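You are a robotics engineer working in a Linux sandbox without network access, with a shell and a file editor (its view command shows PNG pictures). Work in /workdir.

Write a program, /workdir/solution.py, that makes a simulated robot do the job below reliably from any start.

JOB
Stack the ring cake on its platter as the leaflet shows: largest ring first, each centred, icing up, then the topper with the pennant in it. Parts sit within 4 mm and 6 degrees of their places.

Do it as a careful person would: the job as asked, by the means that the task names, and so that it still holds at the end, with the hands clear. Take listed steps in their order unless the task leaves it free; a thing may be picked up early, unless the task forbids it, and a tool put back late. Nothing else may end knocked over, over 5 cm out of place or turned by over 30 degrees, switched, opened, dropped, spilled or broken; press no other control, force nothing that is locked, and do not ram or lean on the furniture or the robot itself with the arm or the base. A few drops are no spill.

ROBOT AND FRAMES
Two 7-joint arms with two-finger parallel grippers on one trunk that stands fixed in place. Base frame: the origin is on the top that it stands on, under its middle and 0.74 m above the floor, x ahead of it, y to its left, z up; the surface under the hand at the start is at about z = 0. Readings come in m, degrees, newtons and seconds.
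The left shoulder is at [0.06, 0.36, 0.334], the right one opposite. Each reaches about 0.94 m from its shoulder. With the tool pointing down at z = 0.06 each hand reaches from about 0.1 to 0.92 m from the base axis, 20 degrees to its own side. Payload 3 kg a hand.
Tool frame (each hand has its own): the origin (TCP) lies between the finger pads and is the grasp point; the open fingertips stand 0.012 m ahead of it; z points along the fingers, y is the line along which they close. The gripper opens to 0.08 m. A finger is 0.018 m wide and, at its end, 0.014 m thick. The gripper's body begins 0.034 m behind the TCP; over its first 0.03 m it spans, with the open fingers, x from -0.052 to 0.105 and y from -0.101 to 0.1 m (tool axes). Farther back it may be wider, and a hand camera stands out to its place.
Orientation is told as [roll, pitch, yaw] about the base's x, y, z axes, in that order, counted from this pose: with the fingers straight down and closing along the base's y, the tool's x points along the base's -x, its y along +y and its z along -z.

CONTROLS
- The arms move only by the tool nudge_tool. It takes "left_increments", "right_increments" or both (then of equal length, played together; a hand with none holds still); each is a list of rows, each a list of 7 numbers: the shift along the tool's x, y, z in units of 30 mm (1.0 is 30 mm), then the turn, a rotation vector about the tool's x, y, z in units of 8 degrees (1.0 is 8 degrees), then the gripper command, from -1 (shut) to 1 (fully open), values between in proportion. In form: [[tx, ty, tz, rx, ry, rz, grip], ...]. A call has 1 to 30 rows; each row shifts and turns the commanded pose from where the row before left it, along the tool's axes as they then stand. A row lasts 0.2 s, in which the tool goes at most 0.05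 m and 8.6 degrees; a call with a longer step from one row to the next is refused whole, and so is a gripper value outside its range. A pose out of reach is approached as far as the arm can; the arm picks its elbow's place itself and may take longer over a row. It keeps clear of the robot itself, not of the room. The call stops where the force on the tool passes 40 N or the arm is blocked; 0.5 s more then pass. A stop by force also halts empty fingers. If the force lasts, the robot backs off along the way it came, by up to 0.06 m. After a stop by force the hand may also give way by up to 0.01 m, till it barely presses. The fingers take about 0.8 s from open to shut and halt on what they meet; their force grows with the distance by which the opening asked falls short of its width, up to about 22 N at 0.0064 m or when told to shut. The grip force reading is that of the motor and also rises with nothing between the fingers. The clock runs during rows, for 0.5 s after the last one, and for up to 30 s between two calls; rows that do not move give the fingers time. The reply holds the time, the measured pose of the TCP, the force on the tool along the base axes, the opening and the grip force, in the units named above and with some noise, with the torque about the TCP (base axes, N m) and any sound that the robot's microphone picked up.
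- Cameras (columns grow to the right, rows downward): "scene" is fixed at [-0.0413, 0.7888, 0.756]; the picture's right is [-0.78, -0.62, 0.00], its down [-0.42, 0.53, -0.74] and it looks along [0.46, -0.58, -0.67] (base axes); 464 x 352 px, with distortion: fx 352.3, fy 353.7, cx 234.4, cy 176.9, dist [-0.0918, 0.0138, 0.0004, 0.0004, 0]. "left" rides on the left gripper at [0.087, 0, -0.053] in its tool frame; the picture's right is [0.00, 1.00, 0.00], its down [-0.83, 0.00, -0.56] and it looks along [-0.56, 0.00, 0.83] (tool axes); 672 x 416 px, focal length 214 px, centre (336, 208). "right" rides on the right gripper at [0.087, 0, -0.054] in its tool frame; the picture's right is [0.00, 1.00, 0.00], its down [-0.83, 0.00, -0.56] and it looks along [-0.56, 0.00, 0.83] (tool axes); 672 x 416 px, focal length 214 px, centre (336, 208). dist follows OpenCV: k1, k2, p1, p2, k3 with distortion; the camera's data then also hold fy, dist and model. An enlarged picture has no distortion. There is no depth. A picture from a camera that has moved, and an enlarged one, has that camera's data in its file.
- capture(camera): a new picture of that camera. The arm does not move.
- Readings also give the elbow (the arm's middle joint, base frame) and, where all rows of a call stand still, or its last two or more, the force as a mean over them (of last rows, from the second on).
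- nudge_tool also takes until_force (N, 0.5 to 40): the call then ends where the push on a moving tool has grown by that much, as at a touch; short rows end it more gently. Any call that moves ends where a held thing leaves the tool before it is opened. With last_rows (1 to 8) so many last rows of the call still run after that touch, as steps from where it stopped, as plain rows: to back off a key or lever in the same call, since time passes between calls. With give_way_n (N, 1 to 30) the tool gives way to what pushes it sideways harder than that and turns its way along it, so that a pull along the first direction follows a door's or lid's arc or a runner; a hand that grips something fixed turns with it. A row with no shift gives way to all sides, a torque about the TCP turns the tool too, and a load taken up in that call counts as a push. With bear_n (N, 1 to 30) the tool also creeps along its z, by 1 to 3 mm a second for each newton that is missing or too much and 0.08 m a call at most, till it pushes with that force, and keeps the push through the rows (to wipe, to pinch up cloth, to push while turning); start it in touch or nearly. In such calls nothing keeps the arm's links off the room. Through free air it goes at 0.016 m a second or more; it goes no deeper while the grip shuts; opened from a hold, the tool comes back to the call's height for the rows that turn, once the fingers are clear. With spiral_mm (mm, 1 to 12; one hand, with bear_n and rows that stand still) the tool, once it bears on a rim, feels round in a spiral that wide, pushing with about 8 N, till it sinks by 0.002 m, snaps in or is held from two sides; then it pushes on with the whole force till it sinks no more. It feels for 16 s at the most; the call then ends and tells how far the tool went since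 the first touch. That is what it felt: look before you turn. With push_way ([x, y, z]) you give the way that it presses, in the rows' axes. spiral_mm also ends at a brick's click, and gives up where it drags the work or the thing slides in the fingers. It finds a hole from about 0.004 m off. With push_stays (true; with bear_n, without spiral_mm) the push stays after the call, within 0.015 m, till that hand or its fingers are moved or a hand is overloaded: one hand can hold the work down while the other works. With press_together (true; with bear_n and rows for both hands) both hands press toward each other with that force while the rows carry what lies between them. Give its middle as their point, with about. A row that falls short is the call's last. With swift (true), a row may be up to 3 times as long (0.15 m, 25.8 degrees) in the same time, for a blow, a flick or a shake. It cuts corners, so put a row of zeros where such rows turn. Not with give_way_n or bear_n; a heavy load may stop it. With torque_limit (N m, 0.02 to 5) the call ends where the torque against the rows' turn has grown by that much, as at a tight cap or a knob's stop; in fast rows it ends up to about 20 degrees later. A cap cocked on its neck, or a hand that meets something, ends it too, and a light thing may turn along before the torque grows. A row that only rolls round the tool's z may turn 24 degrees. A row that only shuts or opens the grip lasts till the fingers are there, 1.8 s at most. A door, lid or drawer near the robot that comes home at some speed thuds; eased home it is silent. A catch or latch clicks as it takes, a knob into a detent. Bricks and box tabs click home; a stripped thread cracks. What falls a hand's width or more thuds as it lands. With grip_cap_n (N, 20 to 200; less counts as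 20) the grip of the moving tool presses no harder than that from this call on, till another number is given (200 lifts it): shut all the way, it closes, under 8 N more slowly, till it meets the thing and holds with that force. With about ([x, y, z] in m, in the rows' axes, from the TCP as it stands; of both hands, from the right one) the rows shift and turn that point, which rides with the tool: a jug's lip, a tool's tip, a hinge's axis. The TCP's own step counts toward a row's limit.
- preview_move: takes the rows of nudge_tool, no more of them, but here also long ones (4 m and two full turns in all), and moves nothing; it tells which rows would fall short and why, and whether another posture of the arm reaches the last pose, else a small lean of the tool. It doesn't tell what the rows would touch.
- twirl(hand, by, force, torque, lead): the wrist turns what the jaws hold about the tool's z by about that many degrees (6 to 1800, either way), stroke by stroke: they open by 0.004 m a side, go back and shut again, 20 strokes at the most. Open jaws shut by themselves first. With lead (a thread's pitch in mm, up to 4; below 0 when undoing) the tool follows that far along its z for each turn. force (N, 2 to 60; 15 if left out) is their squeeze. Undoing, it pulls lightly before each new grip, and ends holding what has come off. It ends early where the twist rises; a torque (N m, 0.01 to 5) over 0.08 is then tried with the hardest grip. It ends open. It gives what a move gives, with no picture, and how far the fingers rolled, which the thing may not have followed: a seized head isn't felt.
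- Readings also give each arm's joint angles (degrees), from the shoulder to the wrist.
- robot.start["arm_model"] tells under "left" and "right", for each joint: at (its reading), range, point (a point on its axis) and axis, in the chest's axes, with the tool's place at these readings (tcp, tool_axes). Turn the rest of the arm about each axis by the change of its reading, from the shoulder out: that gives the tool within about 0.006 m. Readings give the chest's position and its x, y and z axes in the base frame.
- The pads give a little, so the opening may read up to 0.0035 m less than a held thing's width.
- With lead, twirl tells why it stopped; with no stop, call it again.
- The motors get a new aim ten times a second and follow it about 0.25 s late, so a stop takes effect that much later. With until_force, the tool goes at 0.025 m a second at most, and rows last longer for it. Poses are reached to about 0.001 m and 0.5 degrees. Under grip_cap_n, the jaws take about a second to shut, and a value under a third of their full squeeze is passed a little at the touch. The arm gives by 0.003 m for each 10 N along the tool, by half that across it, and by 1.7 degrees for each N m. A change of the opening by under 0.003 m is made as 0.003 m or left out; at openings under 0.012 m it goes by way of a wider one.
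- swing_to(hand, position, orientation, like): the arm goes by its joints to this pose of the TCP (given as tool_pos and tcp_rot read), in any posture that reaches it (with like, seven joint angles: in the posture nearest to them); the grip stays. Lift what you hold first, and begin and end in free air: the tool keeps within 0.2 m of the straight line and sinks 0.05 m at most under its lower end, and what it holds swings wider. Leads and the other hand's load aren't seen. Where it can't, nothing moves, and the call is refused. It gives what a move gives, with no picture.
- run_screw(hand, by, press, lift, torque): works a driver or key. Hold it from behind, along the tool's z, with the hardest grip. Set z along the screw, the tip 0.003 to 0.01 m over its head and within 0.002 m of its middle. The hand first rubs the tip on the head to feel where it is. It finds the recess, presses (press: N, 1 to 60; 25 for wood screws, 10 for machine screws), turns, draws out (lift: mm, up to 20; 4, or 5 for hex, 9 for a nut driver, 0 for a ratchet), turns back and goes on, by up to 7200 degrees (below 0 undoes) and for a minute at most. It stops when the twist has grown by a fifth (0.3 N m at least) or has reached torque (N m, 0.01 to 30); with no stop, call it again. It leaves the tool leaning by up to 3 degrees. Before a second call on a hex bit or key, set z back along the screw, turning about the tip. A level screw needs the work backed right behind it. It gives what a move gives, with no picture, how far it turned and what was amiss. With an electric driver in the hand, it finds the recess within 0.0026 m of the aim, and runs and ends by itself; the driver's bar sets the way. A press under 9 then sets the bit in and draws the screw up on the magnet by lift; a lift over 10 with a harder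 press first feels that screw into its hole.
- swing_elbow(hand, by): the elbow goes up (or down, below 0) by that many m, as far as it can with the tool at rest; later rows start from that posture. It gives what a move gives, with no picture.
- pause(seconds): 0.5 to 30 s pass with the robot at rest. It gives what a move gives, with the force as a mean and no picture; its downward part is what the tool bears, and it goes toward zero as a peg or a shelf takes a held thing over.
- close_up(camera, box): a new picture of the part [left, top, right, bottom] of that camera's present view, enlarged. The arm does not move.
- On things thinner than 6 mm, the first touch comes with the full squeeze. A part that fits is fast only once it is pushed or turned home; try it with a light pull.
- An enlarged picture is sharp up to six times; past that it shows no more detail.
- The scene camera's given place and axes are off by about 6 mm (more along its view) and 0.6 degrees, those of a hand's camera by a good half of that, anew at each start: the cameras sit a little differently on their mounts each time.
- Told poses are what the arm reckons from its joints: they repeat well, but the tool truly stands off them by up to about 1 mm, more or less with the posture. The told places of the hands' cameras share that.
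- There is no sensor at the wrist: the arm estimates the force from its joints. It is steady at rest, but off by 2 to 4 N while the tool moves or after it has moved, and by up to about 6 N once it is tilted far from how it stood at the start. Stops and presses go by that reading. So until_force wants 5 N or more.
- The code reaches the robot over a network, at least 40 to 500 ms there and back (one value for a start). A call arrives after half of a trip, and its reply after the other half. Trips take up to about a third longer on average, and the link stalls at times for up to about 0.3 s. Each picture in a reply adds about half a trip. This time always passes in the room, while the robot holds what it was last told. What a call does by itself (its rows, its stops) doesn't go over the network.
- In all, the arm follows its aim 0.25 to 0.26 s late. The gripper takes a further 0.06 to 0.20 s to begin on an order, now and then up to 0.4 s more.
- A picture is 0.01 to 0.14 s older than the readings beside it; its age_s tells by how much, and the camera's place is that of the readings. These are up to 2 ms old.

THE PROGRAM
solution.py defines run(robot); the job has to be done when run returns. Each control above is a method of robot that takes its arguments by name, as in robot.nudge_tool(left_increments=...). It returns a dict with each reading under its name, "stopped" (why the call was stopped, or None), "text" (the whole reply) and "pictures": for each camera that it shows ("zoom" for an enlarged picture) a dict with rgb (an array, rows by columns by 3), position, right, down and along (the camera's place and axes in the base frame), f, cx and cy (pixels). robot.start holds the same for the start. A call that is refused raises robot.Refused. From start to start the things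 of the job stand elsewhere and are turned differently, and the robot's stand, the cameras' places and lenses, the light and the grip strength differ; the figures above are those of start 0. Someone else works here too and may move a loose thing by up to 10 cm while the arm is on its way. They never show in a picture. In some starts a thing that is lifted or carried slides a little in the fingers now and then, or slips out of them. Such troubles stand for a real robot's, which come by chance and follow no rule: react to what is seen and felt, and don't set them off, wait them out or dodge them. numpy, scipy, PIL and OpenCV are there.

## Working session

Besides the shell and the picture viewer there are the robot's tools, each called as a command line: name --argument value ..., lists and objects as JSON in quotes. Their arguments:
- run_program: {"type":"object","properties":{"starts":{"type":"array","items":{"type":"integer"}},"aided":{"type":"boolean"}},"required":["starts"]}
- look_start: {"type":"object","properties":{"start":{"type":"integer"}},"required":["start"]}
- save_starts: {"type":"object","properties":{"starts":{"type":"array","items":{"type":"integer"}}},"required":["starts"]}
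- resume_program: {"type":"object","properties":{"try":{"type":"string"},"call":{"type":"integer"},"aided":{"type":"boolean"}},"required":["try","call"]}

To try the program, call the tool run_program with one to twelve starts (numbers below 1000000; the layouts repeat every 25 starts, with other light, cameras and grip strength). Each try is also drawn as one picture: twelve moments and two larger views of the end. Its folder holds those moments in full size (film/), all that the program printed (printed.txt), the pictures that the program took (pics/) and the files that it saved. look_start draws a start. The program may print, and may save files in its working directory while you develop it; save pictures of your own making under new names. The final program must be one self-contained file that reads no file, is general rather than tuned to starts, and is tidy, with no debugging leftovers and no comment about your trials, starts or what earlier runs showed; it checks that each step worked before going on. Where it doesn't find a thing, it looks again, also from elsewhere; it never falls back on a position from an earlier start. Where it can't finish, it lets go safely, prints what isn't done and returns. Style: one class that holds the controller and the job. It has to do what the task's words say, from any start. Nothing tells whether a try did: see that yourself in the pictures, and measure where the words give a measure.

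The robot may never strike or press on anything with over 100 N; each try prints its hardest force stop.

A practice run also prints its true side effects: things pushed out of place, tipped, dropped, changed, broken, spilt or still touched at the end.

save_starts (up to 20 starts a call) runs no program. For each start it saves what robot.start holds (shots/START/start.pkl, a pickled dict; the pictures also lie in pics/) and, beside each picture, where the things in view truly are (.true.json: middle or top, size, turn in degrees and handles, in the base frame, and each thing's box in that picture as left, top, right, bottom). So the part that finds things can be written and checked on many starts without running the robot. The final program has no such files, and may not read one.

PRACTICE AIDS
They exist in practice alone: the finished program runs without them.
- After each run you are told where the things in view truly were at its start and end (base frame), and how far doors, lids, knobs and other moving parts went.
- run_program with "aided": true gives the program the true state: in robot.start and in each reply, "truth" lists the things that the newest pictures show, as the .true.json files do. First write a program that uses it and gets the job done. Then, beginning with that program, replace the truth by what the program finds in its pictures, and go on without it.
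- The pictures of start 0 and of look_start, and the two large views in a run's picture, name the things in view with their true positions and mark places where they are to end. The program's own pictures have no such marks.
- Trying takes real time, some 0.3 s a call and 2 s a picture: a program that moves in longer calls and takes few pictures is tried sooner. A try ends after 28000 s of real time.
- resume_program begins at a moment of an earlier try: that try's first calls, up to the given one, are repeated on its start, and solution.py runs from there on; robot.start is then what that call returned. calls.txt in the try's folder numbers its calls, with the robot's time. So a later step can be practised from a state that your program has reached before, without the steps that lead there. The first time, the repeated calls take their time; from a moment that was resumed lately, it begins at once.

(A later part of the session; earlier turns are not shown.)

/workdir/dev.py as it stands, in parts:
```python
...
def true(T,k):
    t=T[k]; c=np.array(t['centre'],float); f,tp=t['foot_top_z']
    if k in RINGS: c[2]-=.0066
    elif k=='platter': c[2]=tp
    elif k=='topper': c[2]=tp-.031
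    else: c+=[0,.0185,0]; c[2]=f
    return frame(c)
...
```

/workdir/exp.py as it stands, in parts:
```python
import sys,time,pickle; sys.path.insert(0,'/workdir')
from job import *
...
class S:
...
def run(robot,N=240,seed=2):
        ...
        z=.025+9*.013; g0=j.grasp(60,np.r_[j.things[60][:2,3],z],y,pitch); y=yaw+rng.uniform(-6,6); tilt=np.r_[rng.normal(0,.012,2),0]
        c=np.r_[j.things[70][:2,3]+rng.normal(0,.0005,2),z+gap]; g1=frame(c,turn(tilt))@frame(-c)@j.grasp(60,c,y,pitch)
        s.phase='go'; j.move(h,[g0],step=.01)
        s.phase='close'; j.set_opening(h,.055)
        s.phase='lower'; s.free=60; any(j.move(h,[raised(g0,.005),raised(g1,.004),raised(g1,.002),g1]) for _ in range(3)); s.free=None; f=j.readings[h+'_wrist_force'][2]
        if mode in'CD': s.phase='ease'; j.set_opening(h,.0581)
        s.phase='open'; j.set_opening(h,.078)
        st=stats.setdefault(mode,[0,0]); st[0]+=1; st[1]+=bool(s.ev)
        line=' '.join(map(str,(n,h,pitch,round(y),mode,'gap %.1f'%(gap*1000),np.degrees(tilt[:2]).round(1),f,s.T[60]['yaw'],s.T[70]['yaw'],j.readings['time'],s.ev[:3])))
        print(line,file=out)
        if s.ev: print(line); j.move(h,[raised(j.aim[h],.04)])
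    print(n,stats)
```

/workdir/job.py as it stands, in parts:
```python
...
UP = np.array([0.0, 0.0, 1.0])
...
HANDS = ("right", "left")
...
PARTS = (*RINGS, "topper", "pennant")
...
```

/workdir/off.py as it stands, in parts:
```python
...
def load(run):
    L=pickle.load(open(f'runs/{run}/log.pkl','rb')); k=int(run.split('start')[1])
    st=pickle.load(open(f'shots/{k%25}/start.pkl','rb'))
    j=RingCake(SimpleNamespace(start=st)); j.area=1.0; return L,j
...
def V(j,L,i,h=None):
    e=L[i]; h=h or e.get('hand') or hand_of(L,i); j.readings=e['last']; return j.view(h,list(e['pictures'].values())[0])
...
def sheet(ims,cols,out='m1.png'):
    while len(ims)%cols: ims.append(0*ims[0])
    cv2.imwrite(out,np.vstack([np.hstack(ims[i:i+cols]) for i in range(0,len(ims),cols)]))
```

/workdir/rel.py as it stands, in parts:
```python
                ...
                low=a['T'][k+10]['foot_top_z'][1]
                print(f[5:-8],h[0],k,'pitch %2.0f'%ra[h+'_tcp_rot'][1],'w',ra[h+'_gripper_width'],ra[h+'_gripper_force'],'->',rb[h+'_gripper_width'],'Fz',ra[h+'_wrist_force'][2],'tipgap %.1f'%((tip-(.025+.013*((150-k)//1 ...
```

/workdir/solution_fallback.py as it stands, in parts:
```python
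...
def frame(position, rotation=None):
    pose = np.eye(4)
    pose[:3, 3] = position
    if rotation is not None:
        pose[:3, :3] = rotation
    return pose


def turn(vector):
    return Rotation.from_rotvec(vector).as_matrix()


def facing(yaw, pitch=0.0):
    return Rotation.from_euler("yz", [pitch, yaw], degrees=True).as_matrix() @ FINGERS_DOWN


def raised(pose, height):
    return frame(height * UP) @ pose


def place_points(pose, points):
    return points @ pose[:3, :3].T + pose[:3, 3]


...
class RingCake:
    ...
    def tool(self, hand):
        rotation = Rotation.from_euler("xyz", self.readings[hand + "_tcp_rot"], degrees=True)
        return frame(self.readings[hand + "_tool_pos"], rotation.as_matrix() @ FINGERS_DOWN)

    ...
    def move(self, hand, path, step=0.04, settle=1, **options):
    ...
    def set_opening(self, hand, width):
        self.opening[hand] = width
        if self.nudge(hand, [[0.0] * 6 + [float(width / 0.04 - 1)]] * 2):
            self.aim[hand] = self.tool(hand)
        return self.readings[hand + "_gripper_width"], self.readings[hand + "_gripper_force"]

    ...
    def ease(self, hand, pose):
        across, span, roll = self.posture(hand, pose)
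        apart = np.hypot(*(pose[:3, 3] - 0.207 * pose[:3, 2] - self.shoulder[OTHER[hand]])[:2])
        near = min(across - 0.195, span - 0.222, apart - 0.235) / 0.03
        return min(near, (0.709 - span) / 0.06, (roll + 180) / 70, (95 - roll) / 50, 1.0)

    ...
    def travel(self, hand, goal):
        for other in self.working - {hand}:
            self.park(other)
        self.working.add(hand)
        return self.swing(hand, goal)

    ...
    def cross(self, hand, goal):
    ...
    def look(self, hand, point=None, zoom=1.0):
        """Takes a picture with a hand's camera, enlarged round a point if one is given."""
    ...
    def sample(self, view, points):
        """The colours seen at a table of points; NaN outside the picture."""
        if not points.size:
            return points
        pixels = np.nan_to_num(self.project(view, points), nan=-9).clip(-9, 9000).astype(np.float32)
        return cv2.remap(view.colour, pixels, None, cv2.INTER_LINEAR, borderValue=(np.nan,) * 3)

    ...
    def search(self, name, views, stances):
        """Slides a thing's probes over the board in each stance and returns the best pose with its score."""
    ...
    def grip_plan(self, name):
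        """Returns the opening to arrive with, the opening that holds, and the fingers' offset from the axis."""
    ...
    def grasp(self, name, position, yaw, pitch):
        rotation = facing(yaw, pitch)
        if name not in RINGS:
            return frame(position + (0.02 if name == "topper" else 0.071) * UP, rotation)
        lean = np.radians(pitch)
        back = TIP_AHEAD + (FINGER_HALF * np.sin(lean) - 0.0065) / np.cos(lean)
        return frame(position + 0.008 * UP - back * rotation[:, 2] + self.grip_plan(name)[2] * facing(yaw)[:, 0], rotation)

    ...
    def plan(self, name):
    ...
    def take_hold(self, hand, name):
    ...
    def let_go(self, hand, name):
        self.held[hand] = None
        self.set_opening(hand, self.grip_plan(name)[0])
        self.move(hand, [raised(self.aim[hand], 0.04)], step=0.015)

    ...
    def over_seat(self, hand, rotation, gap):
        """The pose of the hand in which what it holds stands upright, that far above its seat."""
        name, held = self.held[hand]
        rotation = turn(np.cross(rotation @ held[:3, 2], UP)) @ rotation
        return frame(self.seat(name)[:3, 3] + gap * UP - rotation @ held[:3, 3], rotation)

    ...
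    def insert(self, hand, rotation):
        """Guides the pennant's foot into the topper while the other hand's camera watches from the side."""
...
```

```bash
cd /workdir; cat > exp2.py <<'E'
import sys,time,pickle; sys.path.insert(0,'/workdir')
from exp import *
def run(robot,N=150,seed=4,K=60):
    B=K+10; out=open('exp.txt','w',buffering=1); rng=np.random.default_rng(seed); j=RingCake(robot); j.robot=s=S(robot); stats={}
    y0=s.T['board']['centre'][1]; j.fixtures=np.array([[.535+z/2,y0+y,z,0] for y in np.arange(-0.225,0.23,0.015) for z in np.arange(0,0.27,0.015)])
    j.travel('right',frame([.42,-.1,.28],facing(0,22))); j.look('right'); j.travel('left',frame([.42,.34,.28],facing(0,22))); j.look('left')
    def sync(): j.things={k:true(s.T,k) for k in (*PARTS,'platter') if k in s.T}
    flat=lambda k:min(s.T[k]['tilt'],180-s.T[k]['tilt'])<6
    def bring(k,goal):
        sync(); j.seat=lambda n:frame(goal); j.stack=[]
        ob=j.obstacles; j.obstacles=lambda *ig:ob(*ig,B,K,'platter'); p=j.plan(k); j.obstacles=ob
        if not p: print('no plan',k,s.T[k]); return False
        h,g,rel=p; c=j.things[k][:3,3]
        if not flat(k):
            o=j.things[B if k==K else K][:3,3]; o=o if np.hypot(*(c-o)[:2])<.07 else home; a=np.degrees(np.arctan2(*(c-o)[1::-1]))
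            h,g=max(((hh,j.grasp(k,c+[0,0,.002],a+d,0)) for hh in HANDS for d in(0,180)),key=lambda x:j.ease(*x)); rel=frame(goal,g[:3,:3])
        s.free=k; j.opening[h]=j.grip_plan(k)[0]; j.travel(h,raised(g,.04)); j.move(h,[g],step=.01); j.take_hold(h,k); j.held[h]=(k,np.linalg.inv(j.tool(h))@j.things[k])
        for _ in range(3): j.move(h,[raised(g,.03)],step=.012)
        to=j.over_seat(h,rel[:3,:3],.004 if flat(k) else .015); any(j.cross(h,raised(to,.02)) for _ in range(4)); any(j.move(h,[to],step=.005) for _ in range(3)); j.let_go(h,k); s.free=None; sync(); return True
    sync(); home=j.things['platter'][:3,3].copy(); h=None; spare=j.things[B][:3,3].copy()
    for n in range(N):
        s.phase='restack'; sync()
        if s.ev or n==0:
            ok=False
            for _ in range(8):
                sync(); d=j.things[K][:3,3]-j.things[B][:3,3]
                if not flat(K): r=bring(K,spare)
                elif np.linalg.norm(j.things[B][:3,3]-home)>.025: r=bring(K,spare) if np.hypot(*d[:2])<.09 else bring(B,home)
                elif np.linalg.norm(d-.013*UP)>.007: r=bring(K,j.things[B][:3,3]+.013*UP)
                else: ok=True; break
                if not r: break
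            if not ok: print('stuck',s.T[K],s.T[B]); break
            h=None
        s.ev=[]; sync()
        if h is None or n%12==0:
            h,pitch,yaw=[('right',0,110),('right',0,20),('right',10,60)][rng.integers(3)]
            if j.working=={h}: j.move(h,[raised(j.aim[h],.03)])
            j.opening[h]=j.grip_plan(K)[0]; j.travel(h,raised(j.grasp(K,j.things[K][:3,3],yaw,pitch),.03)); y=yaw
        mode=['B2','B4','C2'][rng.integers(3)]; gap=rng.uniform(.002,.003)+.002*(mode=='B4')
        tip=.001; z=.025+.013; g0=j.grasp(K,np.r_[j.things[K][:2,3],z+tip],y,pitch); y=yaw+rng.uniform(-6,6); tilt=np.r_[rng.normal(0,.01,2),0]
        c=np.r_[j.things[B][:2,3]+rng.normal(0,.0005,2),z+gap+tip]; g1=frame(c,turn(tilt))@frame(-c)@j.grasp(K,c,y,pitch)
        s.phase='go'; j.move(h,[g0],step=.01)
        s.phase='close'; j.set_opening(h,K/1000-.005); f=j.readings[h+'_gripper_force']
        st=stats.setdefault('close',[0,0]); st[0]+=1; st[1]+=bool(s.ev); clean=not s.ev
        if clean:
            s.phase='lift'; s.free=K; any(j.move(h,[raised(g0,.006),raised(g1,.002),g1]) for _ in range(3)); s.free=None; clean=not s.ev
            st=stats.setdefault('lift',[0,0]); st[0]+=1; st[1]+=bool(s.ev)
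        before=np.subtract(s.T[K]['centre'],s.T[B]['centre'])
        if mode[0]=='C': s.phase='ease'; j.set_opening(h,K/1000-.0019)
        s.phase='open'; j.set_opening(h,j.grip_plan(K)[0])
        if clean: st=stats.setdefault(mode,[0,0]); st[0]+=1; st[1]+=bool(s.ev)
        line=' '.join(map(str,(n,h,pitch,round(y),mode,'gap %.1f'%(gap*1000),(before*1000).round(),(np.subtract(s.T[K]['centre'],s.T[B]['centre'])*1000).round(),np.degrees(tilt[:2]).round(1),f,s.T[K]['yaw'],s.T[B]['yaw'],j.readings['time'],s.ev[:3])))
        print(line,file=out)
        if s.ev: j.move(h,[raised(j.aim[h],.04)])
    print(n,stats)
E
```

```text
(no output)
```

run_program --starts '[9]' --aided true

```text
start 9: the program ran to its end; ended at 176 s after 113 calls; force stops 0; side effects: none; picture: runs/026_start9/film.png
truly, at the start (base frame, m): almond cake ring middle [0.44, -0.255, 0.012], turned -90.0 degrees; almond cake ring middle [0.445, -0.075, 0.012], turned -90.0 degrees; almond cake ring middle [0.51, 0.436, 0.012], turned 178.0 degrees; almond cake ring middle [0.285, 0.005, 0.012], turned -90.0 degrees; almond cake ring middle [0.31, 0.385, 0.012], turned -90.0 degrees; almond cake ring middle [0.295, -0.14, 0.012], turned -90.0 degrees; almond cake ring middle [0.29, -0.275, 0.012], turned -90.0 degrees; almond cake ring middle [0.47, 0.07, 0.012], turned -90.0 degrees; almond cake ring middle [0.465, 0.31, 0.012], turned -90.0 degrees; almond cake ring middle [0.33, 0.498, 0.012], turned -90.0 degrees; almond cake ring middle [0.44, -0.255, 0.012], turned -90.0 degrees; striped cake topper middle [0.485, 0.225, 0.029], turned -90.0 degrees; cake pennant middle [0.485, 0.14, 0.046], turned -90.0 degrees; ring cake leaflet middle [0.63, 0.095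, 0.133], turned -90.0 degrees; cake platter middle [0.3, 0.2, 0.015], turned -90.0 degrees; pastry board middle [0.36, 0.095, 0.013], turned -90.0 degrees
truly, at the end (base frame, m): almond cake ring middle [0.44, -0.255, 0.012], turned -90.0 degrees; almond cake ring middle [0.445, -0.075, 0.012], turned -90.0 degrees; almond cake ring middle [0.51, 0.436, 0.012], turned 178.0 degrees; almond cake ring middle [0.285, 0.005, 0.012], turned -90.0 degrees; almond cake ring middle [0.31, 0.385, 0.012], turned -90.0 degrees; almond cake ring middle [0.295, -0.14, 0.012], turned -90.0 degrees; almond cake ring middle [0.29, -0.275, 0.012], turned -90.0 degrees; almond cake ring middle [0.47, 0.07, 0.012], turned -90.0 degrees; almond cake ring middle [0.3, 0.2, 0.032], turned -113.0 degrees; almond cake ring middle [0.3, 0.201, 0.045], turned -177.0 degrees; almond cake ring middle [0.44, -0.255, 0.012], turned -90.0 degrees; striped cake topper middle [0.485, 0.225, 0.029], turned -90.0 degrees; cake pennant middle [0.485, 0.14, 0.046], turned -90.0 degrees; cake platter middle [0.3, 0.2, 0.015], turned -90.0 degrees; pastry board middle [0.36, 0.095, 0.013], turned -90.0 degrees; ring cake leaflet middle [0.63, 0.095, 0.133], turned -90.0 degrees
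stuck {'name': 'almond cake ring', 'centre': [0.3, 0.201, 0.045], 'size': [0.06, 0.06, 0.013], 'yaw': -177.0, 'tilt': 0, 'foot_top_z': [0.038, 0.051]} {'name': 'almond cake ring', 'centre': [0.3, 0.2, 0.032], 'size': [0.07, 0.07, 0.013], 'yaw': -113.0, 'tilt': 0, 'foot_top_z': [0.025, 0.038]}
0 {}
```

```bash
cd /workdir; python3 - <<'E'
s=open('exp2.py').read()
s=s.replace("j.let_go(h,k); s.free=None; sync(); return True","pre=(s.T[k]['centre'],s.T[k]['tilt'],s.T[B]['centre']); j.let_go(h,k); s.free=None; sync(); print('  bring',h,k,goal.round(3),pre,'->',s.T[k]['centre'],s.T[k]['tilt'],s.T[B]['centre'],file=out); return True")
s=s.replace("for _ in range(8):","for _ in range(14):")
open('exp2.py','w').write(s)
E
```

```text
(no output)
```

run_program --starts '[9]' --aided true

```text
start 9: the program ran to its end; ended at 1433 s after 1016 calls; force stops 17, the hardest at 40 N; side effects: none; picture: runs/027_start9/film.png
truly, at the start (base frame, m): almond cake ring middle [0.44, -0.255, 0.012], turned -90.0 degrees; almond cake ring middle [0.445, -0.075, 0.012], turned -90.0 degrees; almond cake ring middle [0.51, 0.436, 0.012], turned 178.0 degrees; almond cake ring middle [0.285, 0.005, 0.012], turned -90.0 degrees; almond cake ring middle [0.31, 0.385, 0.012], turned -90.0 degrees; almond cake ring middle [0.295, -0.14, 0.012], turned -90.0 degrees; almond cake ring middle [0.29, -0.275, 0.012], turned -90.0 degrees; almond cake ring middle [0.47, 0.07, 0.012], turned -90.0 degrees; almond cake ring middle [0.465, 0.31, 0.012], turned -90.0 degrees; almond cake ring middle [0.33, 0.498, 0.012], turned -90.0 degrees; almond cake ring middle [0.44, -0.255, 0.012], turned -90.0 degrees; striped cake topper middle [0.485, 0.225, 0.029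], turned -90.0 degrees; cake pennant middle [0.485, 0.14, 0.046], turned -90.0 degrees; ring cake leaflet middle [0.63, 0.095, 0.133], turned -90.0 degrees; cake platter middle [0.3, 0.2, 0.015], turned -90.0 degrees; pastry board middle [0.36, 0.095, 0.013], turned -90.0 degrees
truly, at the end (base frame, m): almond cake ring middle [0.44, -0.255, 0.012], turned -90.0 degrees; almond cake ring middle [0.445, -0.075, 0.012], turned -90.0 degrees; almond cake ring middle [0.51, 0.436, 0.012], turned 177.0 degrees; almond cake ring middle [0.285, 0.005, 0.012], turned -90.0 degrees; almond cake ring middle [0.31, 0.385, 0.012], turned -90.0 degrees; almond cake ring middle [0.295, -0.14, 0.012], turned -90.0 degrees; almond cake ring middle [0.29, -0.275, 0.012], turned -90.0 degrees; almond cake ring middle [0.47, 0.07, 0.012], turned -90.0 degrees; almond cake ring middle [0.264, 0.178, 0.032], turned -155.0 degrees; almond cake ring middle [0.287, 0.237, 0.031], turned -6.0 degrees; almond cake ring middle [0.44, -0.255, 0.012], turned -90.0 degrees; striped cake topper middle [0.485, 0.225, 0.029], turned -90.0 degrees; cake pennant middle [0.484, 0.139, 0.046], turned -89.0 degrees; cake platter middle [0.3, 0.2, 0.015], turned -90.0 degrees; pastry board middle [0.36, 0.095, 0.013], turned -90.0 degrees; ring cake leaflet middle [0.63, 0.095, 0.133], turned -90.0 degrees
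stuck {'name': 'almond cake ring', 'centre': [0.287, 0.237, 0.031], 'size': [0.06, 0.06, 0.013], 'yaw': -6.0, 'tilt': 0, 'foot_top_z': [0.025, 0.038]} {'name': 'almond cake ring', 'centre': [0.264, 0.178, 0.032], 'size': [0.07, 0.07, 0.013], 'yaw': -155.0, 'tilt': 0, 'foot_top_z': [0.025, 0.038]}
119 {'close': [119, 4], 'lift': [115, 4], 'C2': [31, 1], 'B4': [41, 0], 'B2': [39, 0]}
```

```bash
cd /workdir; d=$(ls -d runs/*_start9 | tail -1); grep -E "bring|\('" $d/exp.txt | cut -c1-190 | head -40
```

```text
  bring left 70 [0.3   0.2   0.025] ([0.3, 0.2, 0.035], 0, [0.3, 0.2, 0.035]) -> [0.3, 0.2, 0.032] 0 [0.3, 0.2, 0.032]
  bring left 60 [0.3   0.2   0.038] ([0.3, 0.2, 0.048], 0, [0.3, 0.2, 0.032]) -> [0.3, 0.2, 0.045] 0 [0.3, 0.2, 0.032]
22 right 0 115 B2 gap 2.4 [ 3. -5. 23.] [ 7. -4. 13.] [-0.2 -0. ] 0.1 -147.0 -115.0 194.8 [('close', 60, [4, -5, 10]), ('open', 60, [4, 1, -10])]
  bring right 60 [0.304 0.2   0.038] ([0.304, 0.201, 0.048], 0, [0.304, 0.2, 0.032]) -> [0.31, 0.207, 0.045] 0 [0.308, 0.207, 0.032]
24 right 10 58 B2 gap 2.3 [ -8. -33.  12.] [ -8. -34.  11.] [-0.1  0.6] 0.1 -143.0 -116.0 232.8 [('close', 60, [-14, -35, -1])]
  bring right 60 [0.465 0.31  0.005] ([0.465, 0.31, 0.027], 25, [0.307, 0.208, 0.032]) -> [0.466, 0.314, 0.012] 0 [0.307, 0.208, 0.032]
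  bring left 60 [0.307 0.208 0.038] ([0.307, 0.209, 0.048], 0, [0.307, 0.208, 0.032]) -> [0.307, 0.209, 0.045] 0 [0.307, 0.208, 0.032]
50 right 0 115 C2 gap 2.0 [37. 24. 24.] [42. 26.  8.] [ 0.8 -0. ] 1.5 147.0 -136.0 449.5 [('lift', 70, [-42, -9, 0]), ('open', 60, [5, 2, -16])]
  bring right 60 [0.465 0.31  0.005] ([0.464, 0.309, 0.027], 17, [0.265, 0.2, 0.032]) -> [0.462, 0.308, 0.012] 0 [0.265, 0.2, 0.032]
  bring right 70 [0.3   0.2   0.025] ([0.299, 0.2, 0.035], 0, [0.299, 0.2, 0.035]) -> [0.299, 0.2, 0.032] 0 [0.299, 0.2, 0.032]
  bring left 60 [0.299 0.2   0.038] ([0.299, 0.201, 0.048], 0, [0.299, 0.2, 0.032]) -> [0.299, 0.201, 0.045] 0 [0.299, 0.2, 0.032]
82 right 0 20 C2 gap 2.9 [ 3. -8. 13.] [ 3. -8. 13.] [-0.5  0.5] 1.2 127.0 -150.0 720.6 [('close', 70, [-4, 7, 0])]
  bring right 60 [0.295 0.207 0.038] ([0.295, 0.207, 0.048], 0, [0.295, 0.207, 0.032]) -> [0.295, 0.207, 0.045] 0 [0.295, 0.207, 0.032]
91 right 0 104 C2 gap 2.8 [  6. -31.  13.] [  7. -34.  12.] [-0.6  0.1] 0.1 108.0 -150.0 796.5 [('close', 60, [5, -32, 0])]
  bring right 60 [0.465 0.31  0.005] ([0.301, 0.166, 0.042], 21, [0.294, 0.206, 0.032]) -> [0.301, 0.166, 0.042] 21 [0.294, 0.206, 0.032]
  bring right 60 [0.465 0.31  0.005] ([0.465, 0.309, 0.026], 21, [0.294, 0.206, 0.032]) -> [0.465, 0.313, 0.012] 0 [0.294, 0.206, 0.032]
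  bring left 60 [0.294 0.206 0.038] ([0.293, 0.206, 0.049], 0, [0.294, 0.206, 0.032]) -> [0.293, 0.206, 0.045] 0 [0.294, 0.206, 0.032]
105 right 0 24 C2 gap 2.3 [ 81. -23.   0.] [ 81. -23.   0.] [-0.1 -0.3] 1.3 1.0 174.0 958.5 [('lift', 70, [-22, 19, 0])]
  bring left 60 [0.465 0.31  0.005] ([0.465, 0.31, 0.015], 0, [0.272, 0.225, 0.032]) -> [0.465, 0.31, 0.012] 0 [0.272, 0.225, 0.032]
  bring right 70 [0.3   0.2   0.025] ([0.3, 0.2, 0.035], 0, [0.3, 0.2, 0.035]) -> [0.3, 0.2, 0.032] 0 [0.3, 0.2, 0.032]
  bring left 60 [0.3   0.2   0.038] ([0.3, 0.2, 0.048], 0, [0.3, 0.2, 0.032]) -> [0.3, 0.2, 0.045] 0 [0.3, 0.2, 0.032]
107 right 0 18 B4 gap 4.5 [-3.  9. 23.] [-3.  8. 13.] [-0.3 -0.6] 1.7 -13.0 -175.0 1055.3 [('lift', 70, [1, -9, 0])]
  bring right 60 [0.301 0.191 0.038] ([0.301, 0.191, 0.048], 0, [0.301, 0.191, 0.032]) -> [0.301, 0.191, 0.045] 0 [0.301, 0.191, 0.032]
113 right 10 57 B4 gap 4.7 [  8. -12.  29.] [  8. -10.  13.] [ 0.8 -0.2] 1.8 -24.0 -154.0 1109.5 [('lift', 70, [-7, 13, 0])]
  bring right 60 [0.294 0.204 0.038] ([0.303, 0.194, 0.042], 0, [0.294, 0.205, 0.031]) -> [0.307, 0.192, 0.044] 0 [0.294, 0.204, 0.032]
  bring right 60 [0.294 0.204 0.038] ([0.293, 0.204, 0.049], 0, [0.294, 0.204, 0.032]) -> [0.293, 0.204, 0.044] 0 [0.294, 0.204, 0.032]
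118 right 0 105 C2 gap 2.3 [ 0. -1. 15.] [31. 62. -1.] [0.8 0.3] 3.1 -20.0 -148.0 1178.8 [('ease', 70, [-36, -37, 0]), ('ease', 60, [-5, 26, -16])]
  bring left 60 [0.465 0.31  0.005] ([0.289, 0.229, 0.031], 0, [0.259, 0.169, 0.032]) -> [0.289, 0.229, 0.031] 0 [0.259, 0.169, 0.032]
  bring left 60 [0.465 0.31  0.005] ([0.288, 0.229, 0.031], 0, [0.26, 0.17, 0.032]) -> [0.288, 0.229, 0.031] 0 [0.26, 0.17, 0.032]
  bring left 60 [0.465 0.31  0.005] ([0.288, 0.229, 0.031], 0, [0.26, 0.17, 0.032]) -> [0.288, 0.229, 0.031] 0 [0.26, 0.17, 0.032]
  bring left 60 [0.465 0.31  0.005] ([0.289, 0.23, 0.031], 0, [0.261, 0.172, 0.032]) -> [0.289, 0.23, 0.031] 0 [0.261, 0.172, 0.032]
  bring left 60 [0.465 0.31  0.005] ([0.288, 0.23, 0.031], 0, [0.261, 0.172, 0.032]) -> [0.288, 0.23, 0.031] 0 [0.261, 0.172, 0.032]
  bring left 60 [0.465 0.31  0.005] ([0.288, 0.231, 0.031], 0, [0.261, 0.172, 0.032]) -> [0.288, 0.231, 0.031] 0 [0.261, 0.172, 0.032]
  bring left 60 [0.465 0.31  0.005] ([0.288, 0.231, 0.031], 0, [0.261, 0.173, 0.032]) -> [0.288, 0.231, 0.031] 0 [0.261, 0.173, 0.032]
  bring left 60 [0.465 0.31  0.005] ([0.288, 0.231, 0.031], 0, [0.262, 0.173, 0.032]) -> [0.288, 0.231, 0.031] 0 [0.262, 0.173, 0.032]
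  bring left 60 [0.465 0.31  0.005] ([0.289, 0.232, 0.031], 0, [0.262, 0.173, 0.032]) -> [0.289, 0.232, 0.031] 0 [0.262, 0.173, 0.032]
  bring left 60 [0.465 0.31  0.005] ([0.29, 0.235, 0.031], 0, [0.263, 0.176, 0.032]) -> [0.29, 0.235, 0.031] 0 [0.263, 0.176, 0.032]
  bring left 60 [0.465 0.31  0.005] ([0.29, 0.235, 0.031], 0, [0.264, 0.177, 0.032]) -> [0.29, 0.235, 0.031] 0 [0.264, 0.177, 0.032]
  bring left 60 [0.465 0.31  0.005] ([0.287, 0.236, 0.031], 0, [0.264, 0.177, 0.032]) -> [0.287, 0.236, 0.031] 0 [0.264, 0.177, 0.032]
  bring left 60 [0.465 0.31  0.005] ([0.287, 0.236, 0.031], 0, [0.264, 0.178, 0.032]) -> [0.287, 0.236, 0.031] 0 [0.264, 0.178, 0.032]
```

```bash
cd /workdir; python3 - <<'E'
import re,numpy as np
rows=[]
for run in('025','027'):
    prev=None
    for l in open(f'runs/{run}_start9/exp.txt'):
        if l.startswith('  bring'): prev=None; continue
        m=re.search(r'(-?[\d.]+) (-?[\d.]+) (-?[\d.]+) ([\d.]+) (\[.*\])$',l.strip()); p=l.split()
        a,b=float(m[2]),float(m[3]); ev=m[5]!='[]'
        if prev is not None:
            rows.append(((prev[0]-prev[1]+180)%360-180,ev,(prev[0]-float(p[3]))%180))
            if ev: print(run,p[0],p[1:5],'before',prev,'rel',rows[-1][0],'after',a,b,m[5][:30])
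        prev=None if ev else (a,b)
r=np.array(rows); print(np.sort(r[r[:,1]==0,0]).astype(int).tolist())
E
```

```text
025 2 ['right', '10', '60', 'D'] before (-151.0, -120.0) rel -31.0 after -149.0 -119.0 [('open', 70, [4, -4, 0]), ('o
025 4 ['right', '0', '15', 'A'] before (-145.0, -119.0) rel -26.0 after -144.0 -85.0 [('close', 70, [3, -20, 0])]
025 10 ['right', '0', '115', 'A'] before (-145.0, -85.0) rel -60.0 after -142.0 -76.0 [('open', 70, [-31, -16, 0]), 
027 22 ['right', '0', '115', 'B2'] before (-141.0, -115.0) rel -26.0 after -147.0 -115.0 [('close', 60, [4, -5, 10]), (
027 24 ['right', '10', '58', 'B2'] before (-145.0, -116.0) rel -29.0 after -143.0 -116.0 [('close', 60, [-14, -35, -1])
027 50 ['right', '0', '115', 'C2'] before (-172.0, -116.0) rel -56.0 after 147.0 -136.0 [('lift', 70, [-42, -9, 0]), (
027 82 ['right', '0', '20', 'C2'] before (130.0, -137.0) rel -93.0 after 127.0 -150.0 [('close', 70, [-4, 7, 0])]
027 91 ['right', '0', '104', 'C2'] before (123.0, -150.0) rel -87.0 after 108.0 -150.0 [('close', 60, [5, -32, 0])]
027 105 ['right', '0', '24', 'C2'] before (64.0, -150.0) rel -146.0 after 1.0 174.0 [('lift', 70, [-22, 19, 0])]
027 107 ['right', '0', '18', 'B4'] before (-4.0, 174.0) rel -178.0 after -13.0 -175.0 [('lift', 70, [1, -9, 0])]
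027 113 ['right', '10', '57', 'B4'] before (-21.0, -175.0) rel 154.0 after -24.0 -154.0 [('lift', 70, [-7, 13, 0])]
027 118 ['right', '0', '105', 'C2'] before (-20.0, -153.0) rel 133.0 after -20.0 -148.0 [('ease', 70, [-36, -37, 0]), 
[-146, -145, -143, -142, -142, -141, -141, -141, -139, -137, -135, -134, -113, -112, -112, -111, -111, -110, -109, -109, -109, -108, -108, -107, -107, -107, -106, -105, -104, -104, -103, -103, -103, -102, -102, -102, -102, -101, -99, -99, -98, -97, -90, -89, -89, -83, -83, -82, -80, -67, -58, -58, -55, -53, -51, -50, -50, -50, -48, -48, -47, -47, -46, -45, -45, -45, -45, -44, -44, -44, -44, -43, -43, -43, -42, -42, -41, -40, -38, -38, -38, -36, -36, -36, -35, -35, -34, -33, -33, -33, -32, -31, -31, -30, -29, -29, -28, -24, -24, 125, 131, 133, 158, 158, 162, 164]
```

```bash
cd /workdir; rm -rf slots; mkdir slots; python3 - <<'E'
s=open('exp2.py').read()
s=s.replace("def run(robot,N=150,seed=4,K=60):\n","""def run(robot,N=45,seed=4):
    import os
    for slot,(K,PH) in enumerate([(60,15),(60,15),(50,0),(50,15),(70,0),(70,15)]):
        try: os.mkdir(f'/workdir/slots/{slot}'); break
        except FileExistsError: pass
    seed+=slot; print('K',K,'phase',PH)
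""")
s=s.replace("mode=['B2','B4','C2'][rng.integers(3)]; gap=rng.uniform(.002,.003)+.002*(mode=='B4')","mode=['A','C1'][rng.integers(2)]; gap=rng.uniform(0,.001)")
s=s.replace("g0=j.grasp(K,np.r_[j.things[K][:2,3],z+tip],y,pitch); y=yaw+rng.uniform(-6,6);","g0=j.grasp(K,np.r_[j.things[K][:2,3],z+tip],yaw,pitch); y=yaw+(PH-(s.T[K]['yaw']-s.T[B]['yaw'])+15)%30-15+rng.uniform(-4,4);")
s=s.replace("h,g,rel=p; c=j.things[k][:3,3]\n","""h,g,rel=p; c=j.things[k][:3,3]; ya=lambda T:np.degrees(np.arctan2(-T[1,0],-T[0,0]))
        if k==K: rel=frame(rel[:3,3],turn(np.radians((PH-(s.T[K]['yaw']+ya(rel)-ya(g)-s.T[B]['yaw'])+15)%30-15)*UP)@rel[:3,:3])
""")
s=s.replace("for _ in range(14):","for _ in range(8):")
s=s.replace("if s.ev: j.move(h,[raised(j.aim[h],.04)])","if s.ev: j.move(h,[raised(j.aim[h],.04)])\n        if sum(v[1] for v in stats.values())>=4: break")
s=s.replace("j.obstacles=lambda *ig:ob(*ig,B,K,'platter')","j.obstacles=lambda *ig:ob(*ig,B,K,'platter')")
s=s.replace("    sync(); home=j.things['platter']","    sync()\n    if K==50 and np.linalg.norm((j.things[50]-j.things[150])[:2,3])<.05: print('nested')\n    home=j.things['platter']")
open('exp2.py','w').write(s)
import json,glob
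for k in range(25):
    T={}
    for f in glob.glob(f'shots/{k}/pics/*.true.json'):
        d=json.load(open(f)); d=d if isinstance(d,list) else next(v for v in d.values() if isinstance(v,list))
        for t in d:
            if t['name'].endswith('ring'): T[int(round(max(t['size'])*100)*10)]=t
    print(k,{n:t['yaw'] for n,t in T.items() if abs(t['yaw']+90)>1},'nested' if 50 in T and 150 in T and abs(T[50]['centre'][1]-T[150]['centre'][1])<.02 else '',len(T),end=' | ')
E
cat solution.py
```

```text
0 {90: 1.0} nested 11 | 1 {90: 20.0, 70: -2.0} nested 11 | 2 {70: 7.0} nested 11 | 3 {90: -35.0} nested 11 | 4 {130: 73.0, 90: -88.0} nested 11 | 5 {70: 117.0, 60: 102.0} nested 11 | 6 {} nested 10 | 7 {130: -79.0, 90: -117.0, 70: -172.0, 60: -93.0} nested 11 | 8 {130: 89.0, 90: 179.0} nested 11 | 9 {130: 178.0} nested 11 | 10 {90: -75.0} nested 11 | 11 {} nested 11 | 12 {60: 35.0} nested 11 | 13 {60: -152.0} nested 11 | 14 {130: -97.0} nested 11 | 15 {90: -111.0, 60: -61.0} nested 11 | 16 {70: -73.0} nested 11 | 17 {90: -170.0} nested 11 | 18 {} nested 11 | 19 {} nested 11 | 20 {} nested 11 | 21 {} nested 11 | 22 {} nested 10 | 23 {} nested 11 | 24 {} nested 11 | import sys; sys.path.insert(0,'/workdir')
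from exp2 import run
```

run_program --starts '[0,1,2,3,4,5]' --aided true

```text
start 0: the program ran to its end; ended at 205 s after 191 calls; force stops 0; side effects: none; picture: runs/028_start0/film.png
truly, at the start (base frame, m): almond cake ring middle [0.44, -0.205, 0.012], turned -90.0 degrees; almond cake ring middle [0.445, -0.025, 0.012], turned -90.0 degrees; almond cake ring middle [0.45, 0.495, 0.012], turned -90.0 degrees; almond cake ring middle [0.285, 0.055, 0.012], turned -90.0 degrees; almond cake ring middle [0.31, 0.435, 0.012], turned -90.0 degrees; almond cake ring middle [0.295, -0.09, 0.012], turned -90.0 degrees; almond cake ring middle [0.306, -0.211, 0.012], turned 1.0 degrees; almond cake ring middle [0.47, 0.12, 0.012], turned -90.0 degrees; almond cake ring middle [0.465, 0.36, 0.012], turned -90.0 degrees; almond cake ring middle [0.33, 0.548, 0.012], turned -90.0 degrees; almond cake ring middle [0.44, -0.205, 0.012], turned -90.0 degrees; striped cake topper middle [0.485, 0.275, 0.029], turned -90.0 degrees; cake pennant middle [0.485, 0.19, 0.046], turned -90.0 degrees; ring cake leaflet middle [0.63, 0.145, 0.133], turned -90.0 degrees; cake platter middle [0.3, 0.25, 0.015], turned -90.0 degrees; pastry board middle [0.36, 0.145, 0.013], turned -90.0 degrees
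truly, at the end (base frame, m): almond cake ring middle [0.44, -0.205, 0.012], turned -90.0 degrees; almond cake ring middle [0.445, -0.025, 0.012], turned -90.0 degrees; almond cake ring middle [0.45, 0.495, 0.012], turned -90.0 degrees; almond cake ring middle [0.285, 0.055, 0.012], turned -90.0 degrees; almond cake ring middle [0.31, 0.435, 0.012], turned -90.0 degrees; almond cake ring middle [0.295, -0.09, 0.012], turned -90.0 degrees; almond cake ring middle [0.306, -0.211, 0.012], turned 1.0 degrees; almond cake ring middle [0.47, 0.12, 0.012], turned -90.0 degrees; almond cake ring middle [0.465, 0.36, 0.012], turned -90.0 degrees; almond cake ring middle [0.366, 0.247, 0.032], turned 164.0 degrees; almond cake ring middle [0.185, 0.169, 0.01], turned 180.0 degrees; striped cake topper middle [0.485, 0.275, 0.029], turned -90.0 degrees; cake pennant middle [0.485, 0.19, 0.046], turned -90.0 degrees; cake platter middle [0.3, 0.25, 0.015], turned -90.0 degrees; pastry board middle [0.36, 0.145, 0.013], turned -90.0 degrees; ring cake leaflet middle [0.63, 0.145, 0.133], turned -90.0 degrees
K 50 phase 0
nested
stuck {'name': 'almond cake ring', 'centre': [0.185, 0.169, 0.01], 'size': [0.05, 0.05, 0.013], 'yaw': 180.0, 'tilt': 172, 'foot_top_z': [0.0, 0.02]} {'name': 'almond cake ring', 'centre': [0.366, 0.247, 0.032], 'size': [0.06, 0.06, 0.013], 'yaw': 164.0, 'tilt': 0, 'foot_top_z': [0.025, 0.038]}
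3 {'close': [3, 1], 'lift': [2, 0], 'C1': [1, 0], 'A': [1, 0]}

start 1: the program ran to its end; ended at 249 s after 157 calls; force stops 0; side effects: none; picture: runs/028_start1/film.png
truly, at the start (base frame, m): almond cake ring middle [0.44, -0.205, 0.012], turned -90.0 degrees; almond cake ring middle [0.445, -0.025, 0.012], turned -90.0 degrees; almond cake ring middle [0.45, 0.495, 0.012], turned -90.0 degrees; almond cake ring middle [0.285, 0.055, 0.012], turned -90.0 degrees; almond cake ring middle [0.31, 0.435, 0.012], turned -90.0 degrees; almond cake ring middle [0.295, -0.09, 0.012], turned -90.0 degrees; almond cake ring middle [0.274, -0.222, 0.012], turned 20.0 degrees; almond cake ring middle [0.47, 0.12, 0.012], turned -90.0 degrees; almond cake ring middle [0.446, 0.347, 0.012], turned -2.0 degrees; almond cake ring middle [0.33, 0.548, 0.012], turned -90.0 degrees; almond cake ring middle [0.44, -0.205, 0.012], turned -90.0 degrees; striped cake topper middle [0.485, 0.275, 0.029], turned -90.0 degrees; cake pennant middle [0.485, 0.19, 0.046], turned -90.0 degrees; ring cake leaflet middle [0.63, 0.145, 0.133], turned -90.0 degrees; cake platter middle [0.3, 0.25, 0.015], turned -90.0 degrees; pastry board middle [0.36, 0.145, 0.013], turned -90.0 degrees
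truly, at the end (base frame, m): almond cake ring middle [0.44, -0.205, 0.012], turned -90.0 degrees; almond cake ring middle [0.445, -0.025, 0.012], turned -90.0 degrees; almond cake ring middle [0.45, 0.495, 0.012], turned -90.0 degrees; almond cake ring middle [0.285, 0.055, 0.012], turned -90.0 degrees; almond cake ring middle [0.31, 0.435, 0.012], turned -90.0 degrees; almond cake ring middle [0.295, -0.09, 0.012], turned -90.0 degrees; almond cake ring middle [0.318, 0.26, 0.032], turned -70.0 degrees; almond cake ring middle [0.3, 0.254, 0.043], turned -97.0 degrees; almond cake ring middle [0.33, 0.548, 0.012], turned -90.0 degrees; almond cake ring middle [0.44, -0.205, 0.012], turned -90.0 degrees; striped cake topper middle [0.485, 0.275, 0.029], turned -90.0 degrees; cake pennant middle [0.485, 0.189, 0.046], turned -90.0 degrees; cake platter middle [0.3, 0.25, 0.015], turned -90.0 degrees; pastry board middle [0.36, 0.145, 0.013], turned -90.0 degrees; ring cake leaflet middle [0.63, 0.145, 0.133], turned -90.0 degrees
K 70 phase 0
7 {'close': [8, 1], 'lift': [7, 1], 'A': [4, 2], 'C1': [2, 0]}

start 2: the program ran to its end; ended at 379 s after 258 calls; force stops 0; side effects: none; picture: runs/028_start2/film.png
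truly, at the start (base frame, m): almond cake ring middle [0.44, -0.205, 0.012], turned -90.0 degrees; almond cake ring middle [0.445, -0.025, 0.012], turned -90.0 degrees; almond cake ring middle [0.45, 0.495, 0.012], turned -90.0 degrees; almond cake ring middle [0.285, 0.055, 0.012], turned -90.0 degrees; almond cake ring middle [0.31, 0.435, 0.012], turned -90.0 degrees; almond cake ring middle [0.295, -0.09, 0.012], turned -90.0 degrees; almond cake ring middle [0.29, -0.225, 0.012], turned -90.0 degrees; almond cake ring middle [0.47, 0.12, 0.012], turned -90.0 degrees; almond cake ring middle [0.448, 0.346, 0.012], turned 7.0 degrees; almond cake ring middle [0.33, 0.548, 0.012], turned -90.0 degrees; almond cake ring middle [0.44, -0.205, 0.012], turned -90.0 degrees; striped cake topper middle [0.485, 0.275, 0.029], turned -90.0 degrees; cake pennant middle [0.485, 0.19, 0.046], turned -90.0 degrees; ring cake leaflet middle [0.63, 0.145, 0.133], turned -90.0 degrees; cake platter middle [0.3, 0.25, 0.015], turned -90.0 degrees; pastry board middle [0.36, 0.145, 0.013], turned -90.0 degrees
truly, at the end (base frame, m): almond cake ring middle [0.44, -0.205, 0.012], turned -90.0 degrees; almond cake ring middle [0.445, -0.025, 0.012], turned -90.0 degrees; almond cake ring middle [0.45, 0.495, 0.012], turned -90.0 degrees; almond cake ring middle [0.285, 0.055, 0.012], turned -90.0 degrees; almond cake ring middle [0.31, 0.435, 0.012], turned -90.0 degrees; almond cake ring middle [0.295, -0.09, 0.012], turned -90.0 degrees; almond cake ring middle [0.29, -0.225, 0.012], turned -90.0 degrees; almond cake ring middle [0.47, 0.12, 0.012], turned -90.0 degrees; almond cake ring middle [0.3, 0.249, 0.032], turned -3.0 degrees; almond cake ring middle [0.299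, 0.248, 0.045], turned -142.0 degrees; almond cake ring middle [0.44, -0.205, 0.012], turned -90.0 degrees; striped cake topper middle [0.485, 0.275, 0.029], turned -90.0 degrees; cake pennant middle [0.485, 0.189, 0.046], turned -90.0 degrees; cake platter middle [0.3, 0.25, 0.015], turned -90.0 degrees; pastry board middle [0.36, 0.145, 0.013], turned -90.0 degrees; ring cake leaflet middle [0.63, 0.145, 0.133], turned -90.0 degrees
K 60 phase 15
44 {'close': [45, 0], 'lift': [45, 0], 'C1': [21, 0], 'A': [24, 0]}

start 3: the program ran to its end; ended at 363 s after 271 calls; force stops 0; side effects: none; picture: runs/028_start3/film.png
truly, at the start (base frame, m): almond cake ring middle [0.44, -0.255, 0.012], turned -90.0 degrees; almond cake ring middle [0.445, -0.075, 0.012], turned -90.0 degrees; almond cake ring middle [0.45, 0.445, 0.012], turned -90.0 degrees; almond cake ring middle [0.285, 0.005, 0.012], turned -90.0 degrees; almond cake ring middle [0.31, 0.385, 0.012], turned -90.0 degrees; almond cake ring middle [0.295, -0.14, 0.012], turned -90.0 degrees; almond cake ring middle [0.273, -0.269, 0.012], turned -35.0 degrees; almond cake ring middle [0.47, 0.07, 0.012], turned -90.0 degrees; almond cake ring middle [0.465, 0.31, 0.012], turned -90.0 degrees; almond cake ring middle [0.33, 0.498, 0.012], turned -90.0 degrees; almond cake ring middle [0.44, -0.255, 0.012], turned -90.0 degrees; striped cake topper middle [0.485, 0.225, 0.029], turned -90.0 degrees; cake pennant middle [0.485, 0.14, 0.046], turned -90.0 degrees; ring cake leaflet middle [0.63, 0.095, 0.133], turned -90.0 degrees; cake platter middle [0.3, 0.2, 0.015], turned -90.0 degrees; pastry board middle [0.36, 0.095, 0.013], turned -90.0 degrees
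truly, at the end (base frame, m): almond cake ring middle [0.44, -0.255, 0.012], turned -90.0 degrees; almond cake ring middle [0.445, -0.075, 0.012], turned -90.0 degrees; almond cake ring middle [0.45, 0.445, 0.012], turned -90.0 degrees; almond cake ring middle [0.285, 0.005, 0.012], turned -90.0 degrees; almond cake ring middle [0.31, 0.385, 0.012], turned -90.0 degrees; almond cake ring middle [0.295, -0.14, 0.012], turned -90.0 degrees; almond cake ring middle [0.47, 0.07, 0.012], turned -90.0 degrees; almond cake ring middle [0.3, 0.2, 0.032], turned -121.0 degrees; almond cake ring middle [0.302, 0.2, 0.045], turned -167.0 degrees; almond cake ring middle [0.44, -0.255, 0.012], turned -90.0 degrees; striped cake topper middle [0.485, 0.225, 0.029], turned -90.0 degrees; cake pennant middle [0.485, 0.139, 0.046], turned -90.0 degrees; cake platter middle [0.3, 0.2, 0.015], turned -90.0 degrees; pastry board middle [0.36, 0.095, 0.013], turned -90.0 degrees; ring cake leaflet middle [0.63, 0.095, 0.133], turned -90.0 degrees
K 60 phase 15
44 {'close': [45, 0], 'lift': [45, 0], 'C1': [23, 0], 'A': [22, 0]}

start 4: the program ran to its end; ended at 398 s after 286 calls; force stops 0; side effects: none; picture: runs/028_start4/film.png
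truly, at the start (base frame, m): almond cake ring middle [0.44, -0.255, 0.012], turned -90.0 degrees; almond cake ring middle [0.445, -0.075, 0.012], turned -90.0 degrees; almond cake ring middle [0.506, 0.445, 0.012], turned 73.0 degrees; almond cake ring middle [0.285, 0.005, 0.012], turned -90.0 degrees; almond cake ring middle [0.31, 0.385, 0.012], turned -90.0 degrees; almond cake ring middle [0.295, -0.14, 0.012], turned -90.0 degrees; almond cake ring middle [0.293, -0.257, 0.012], turned -88.0 degrees; almond cake ring middle [0.47, 0.07, 0.012], turned -90.0 degrees; almond cake ring middle [0.465, 0.31, 0.012], turned -90.0 degrees; almond cake ring middle [0.33, 0.498, 0.012], turned -90.0 degrees; almond cake ring middle [0.44, -0.255, 0.012], turned -90.0 degrees; striped cake topper middle [0.485, 0.225, 0.029], turned -90.0 degrees; cake pennant middle [0.485, 0.14, 0.046], turned -90.0 degrees; ring cake leaflet middle [0.63, 0.095, 0.133], turned -90.0 degrees; pastry board middle [0.36, 0.095, 0.013], turned -90.0 degrees; cake platter middle [0.3, 0.2, 0.015], turned -90.0 degrees
truly, at the end (base frame, m): almond cake ring middle [0.44, -0.255, 0.012], turned -90.0 degrees; almond cake ring middle [0.445, -0.075, 0.012], turned -90.0 degrees; almond cake ring middle [0.506, 0.445, 0.012], turned 73.0 degrees; almond cake ring middle [0.285, 0.005, 0.012], turned -90.0 degrees; almond cake ring middle [0.31, 0.385, 0.012], turned -90.0 degrees; almond cake ring middle [0.295, -0.14, 0.012], turned -90.0 degrees; almond cake ring middle [0.293, -0.257, 0.012], turned -88.0 degrees; almond cake ring middle [0.3, 0.201, 0.032], turned -70.0 degrees; almond cake ring middle [0.3, 0.2, 0.045], turned -115.0 degrees; almond cake ring middle [0.33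, 0.498, 0.012], turned -90.0 degrees; striped cake topper middle [0.485, 0.225, 0.029], turned -90.0 degrees; cake pennant middle [0.485, 0.139, 0.046], turned -89.0 degrees; cake platter middle [0.3, 0.2, 0.015], turned -90.0 degrees; pastry board middle [0.36, 0.095, 0.013], turned -90.0 degrees; ring cake leaflet middle [0.63, 0.095, 0.133], turned -90.0 degrees
K 70 phase 15
44 {'close': [45, 0], 'lift': [45, 0], 'C1': [26, 0], 'A': [19, 0]}

start 5: the program ran to its end; ended at 365 s after 261 calls; force stops 0; side effects: none; picture: runs/028_start5/film.png
truly, at the start (base frame, m): almond cake ring middle [0.44, -0.205, 0.012], turned -90.0 degrees; almond cake ring middle [0.445, -0.025, 0.012], turned -90.0 degrees; almond cake ring middle [0.45, 0.495, 0.012], turned -90.0 degrees; almond cake ring middle [0.285, 0.055, 0.012], turned -90.0 degrees; almond cake ring middle [0.31, 0.435, 0.012], turned -90.0 degrees; almond cake ring middle [0.295, -0.09, 0.012], turned -90.0 degrees; almond cake ring middle [0.29, -0.225, 0.012], turned -90.0 degrees; almond cake ring middle [0.47, 0.12, 0.012], turned -90.0 degrees; almond cake ring middle [0.457, 0.351, 0.012], turned 117.0 degrees; almond cake ring middle [0.314, 0.541, 0.012], turned 102.0 degrees; almond cake ring middle [0.44, -0.205, 0.012], turned -90.0 degrees; striped cake topper middle [0.485, 0.275, 0.029], turned -90.0 degrees; cake pennant middle [0.485, 0.19, 0.046], turned -90.0 degrees; ring cake leaflet middle [0.63, 0.145, 0.133], turned -90.0 degrees; pastry board middle [0.36, 0.145, 0.013], turned -90.0 degrees; cake platter middle [0.3, 0.25, 0.015], turned -90.0 degrees
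truly, at the end (base frame, m): almond cake ring middle [0.44, -0.205, 0.012], turned -90.0 degrees; almond cake ring middle [0.445, -0.025, 0.012], turned -90.0 degrees; almond cake ring middle [0.45, 0.495, 0.012], turned -90.0 degrees; almond cake ring middle [0.285, 0.055, 0.012], turned -90.0 degrees; almond cake ring middle [0.31, 0.435, 0.012], turned -90.0 degrees; almond cake ring middle [0.295, -0.09, 0.012], turned -90.0 degrees; almond cake ring middle [0.47, 0.12, 0.012], turned -90.0 degrees; almond cake ring middle [0.457, 0.351, 0.012], turned 117.0 degrees; almond cake ring middle [0.301, 0.25, 0.032], turned 43.0 degrees; almond cake ring middle [0.302, 0.25, 0.045], turned -31.0 degrees; striped cake topper middle [0.485, 0.275, 0.029], turned -90.0 degrees; cake pennant middle [0.485, 0.189, 0.046], turned -90.0 degrees; cake platter middle [0.3, 0.25, 0.015], turned -90.0 degrees; pastry board middle [0.36, 0.145, 0.013], turned -90.0 degrees; ring cake leaflet middle [0.63, 0.145, 0.133], turned -90.0 degrees
K 50 phase 15
nested
44 {'close': [45, 0], 'lift': [45, 0], 'C1': [27, 0], 'A': [18, 0]}
```

```bash
cd /workdir; cat > t11.py <<'E'
from off import *
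ims=[]
for run in('017_start12','017_start13','017_start6'):
    L,j=load(run)
    for k in(80,70,60,50):
        I=[i for i,e in enumerate(L) if e['tag']==f'pick {k}']
        if len(I)<2: ims.append(np.zeros((300,300,3),np.uint8)); continue
        e=L[I[1] if k>70 else I[1]]; j.mount=e['state']['mount']; v=V(j,L,I[1]); P=true(e,k); yaw=e['T'][k]['yaw']
        g=np.linspace(-.045,.045,300); X,Y=np.meshgrid(g,-g); pts=place_points(P@frame([0,0,0],turn(np.radians(yaw)*UP)),np.stack([X,Y,0*X+.0135],-1))
        im=(np.exp(np.nan_to_num(j.sample(v,pts)))-8).clip(0,255).astype(np.uint8)[...,::-1].copy(); cv2.putText(im,f'{k} {yaw}',(3,14),0,.5,(0,255,255),1); ims.append(im)
sheet(ims,4)
E
python3 t11.py
```

```text
(no output)
```

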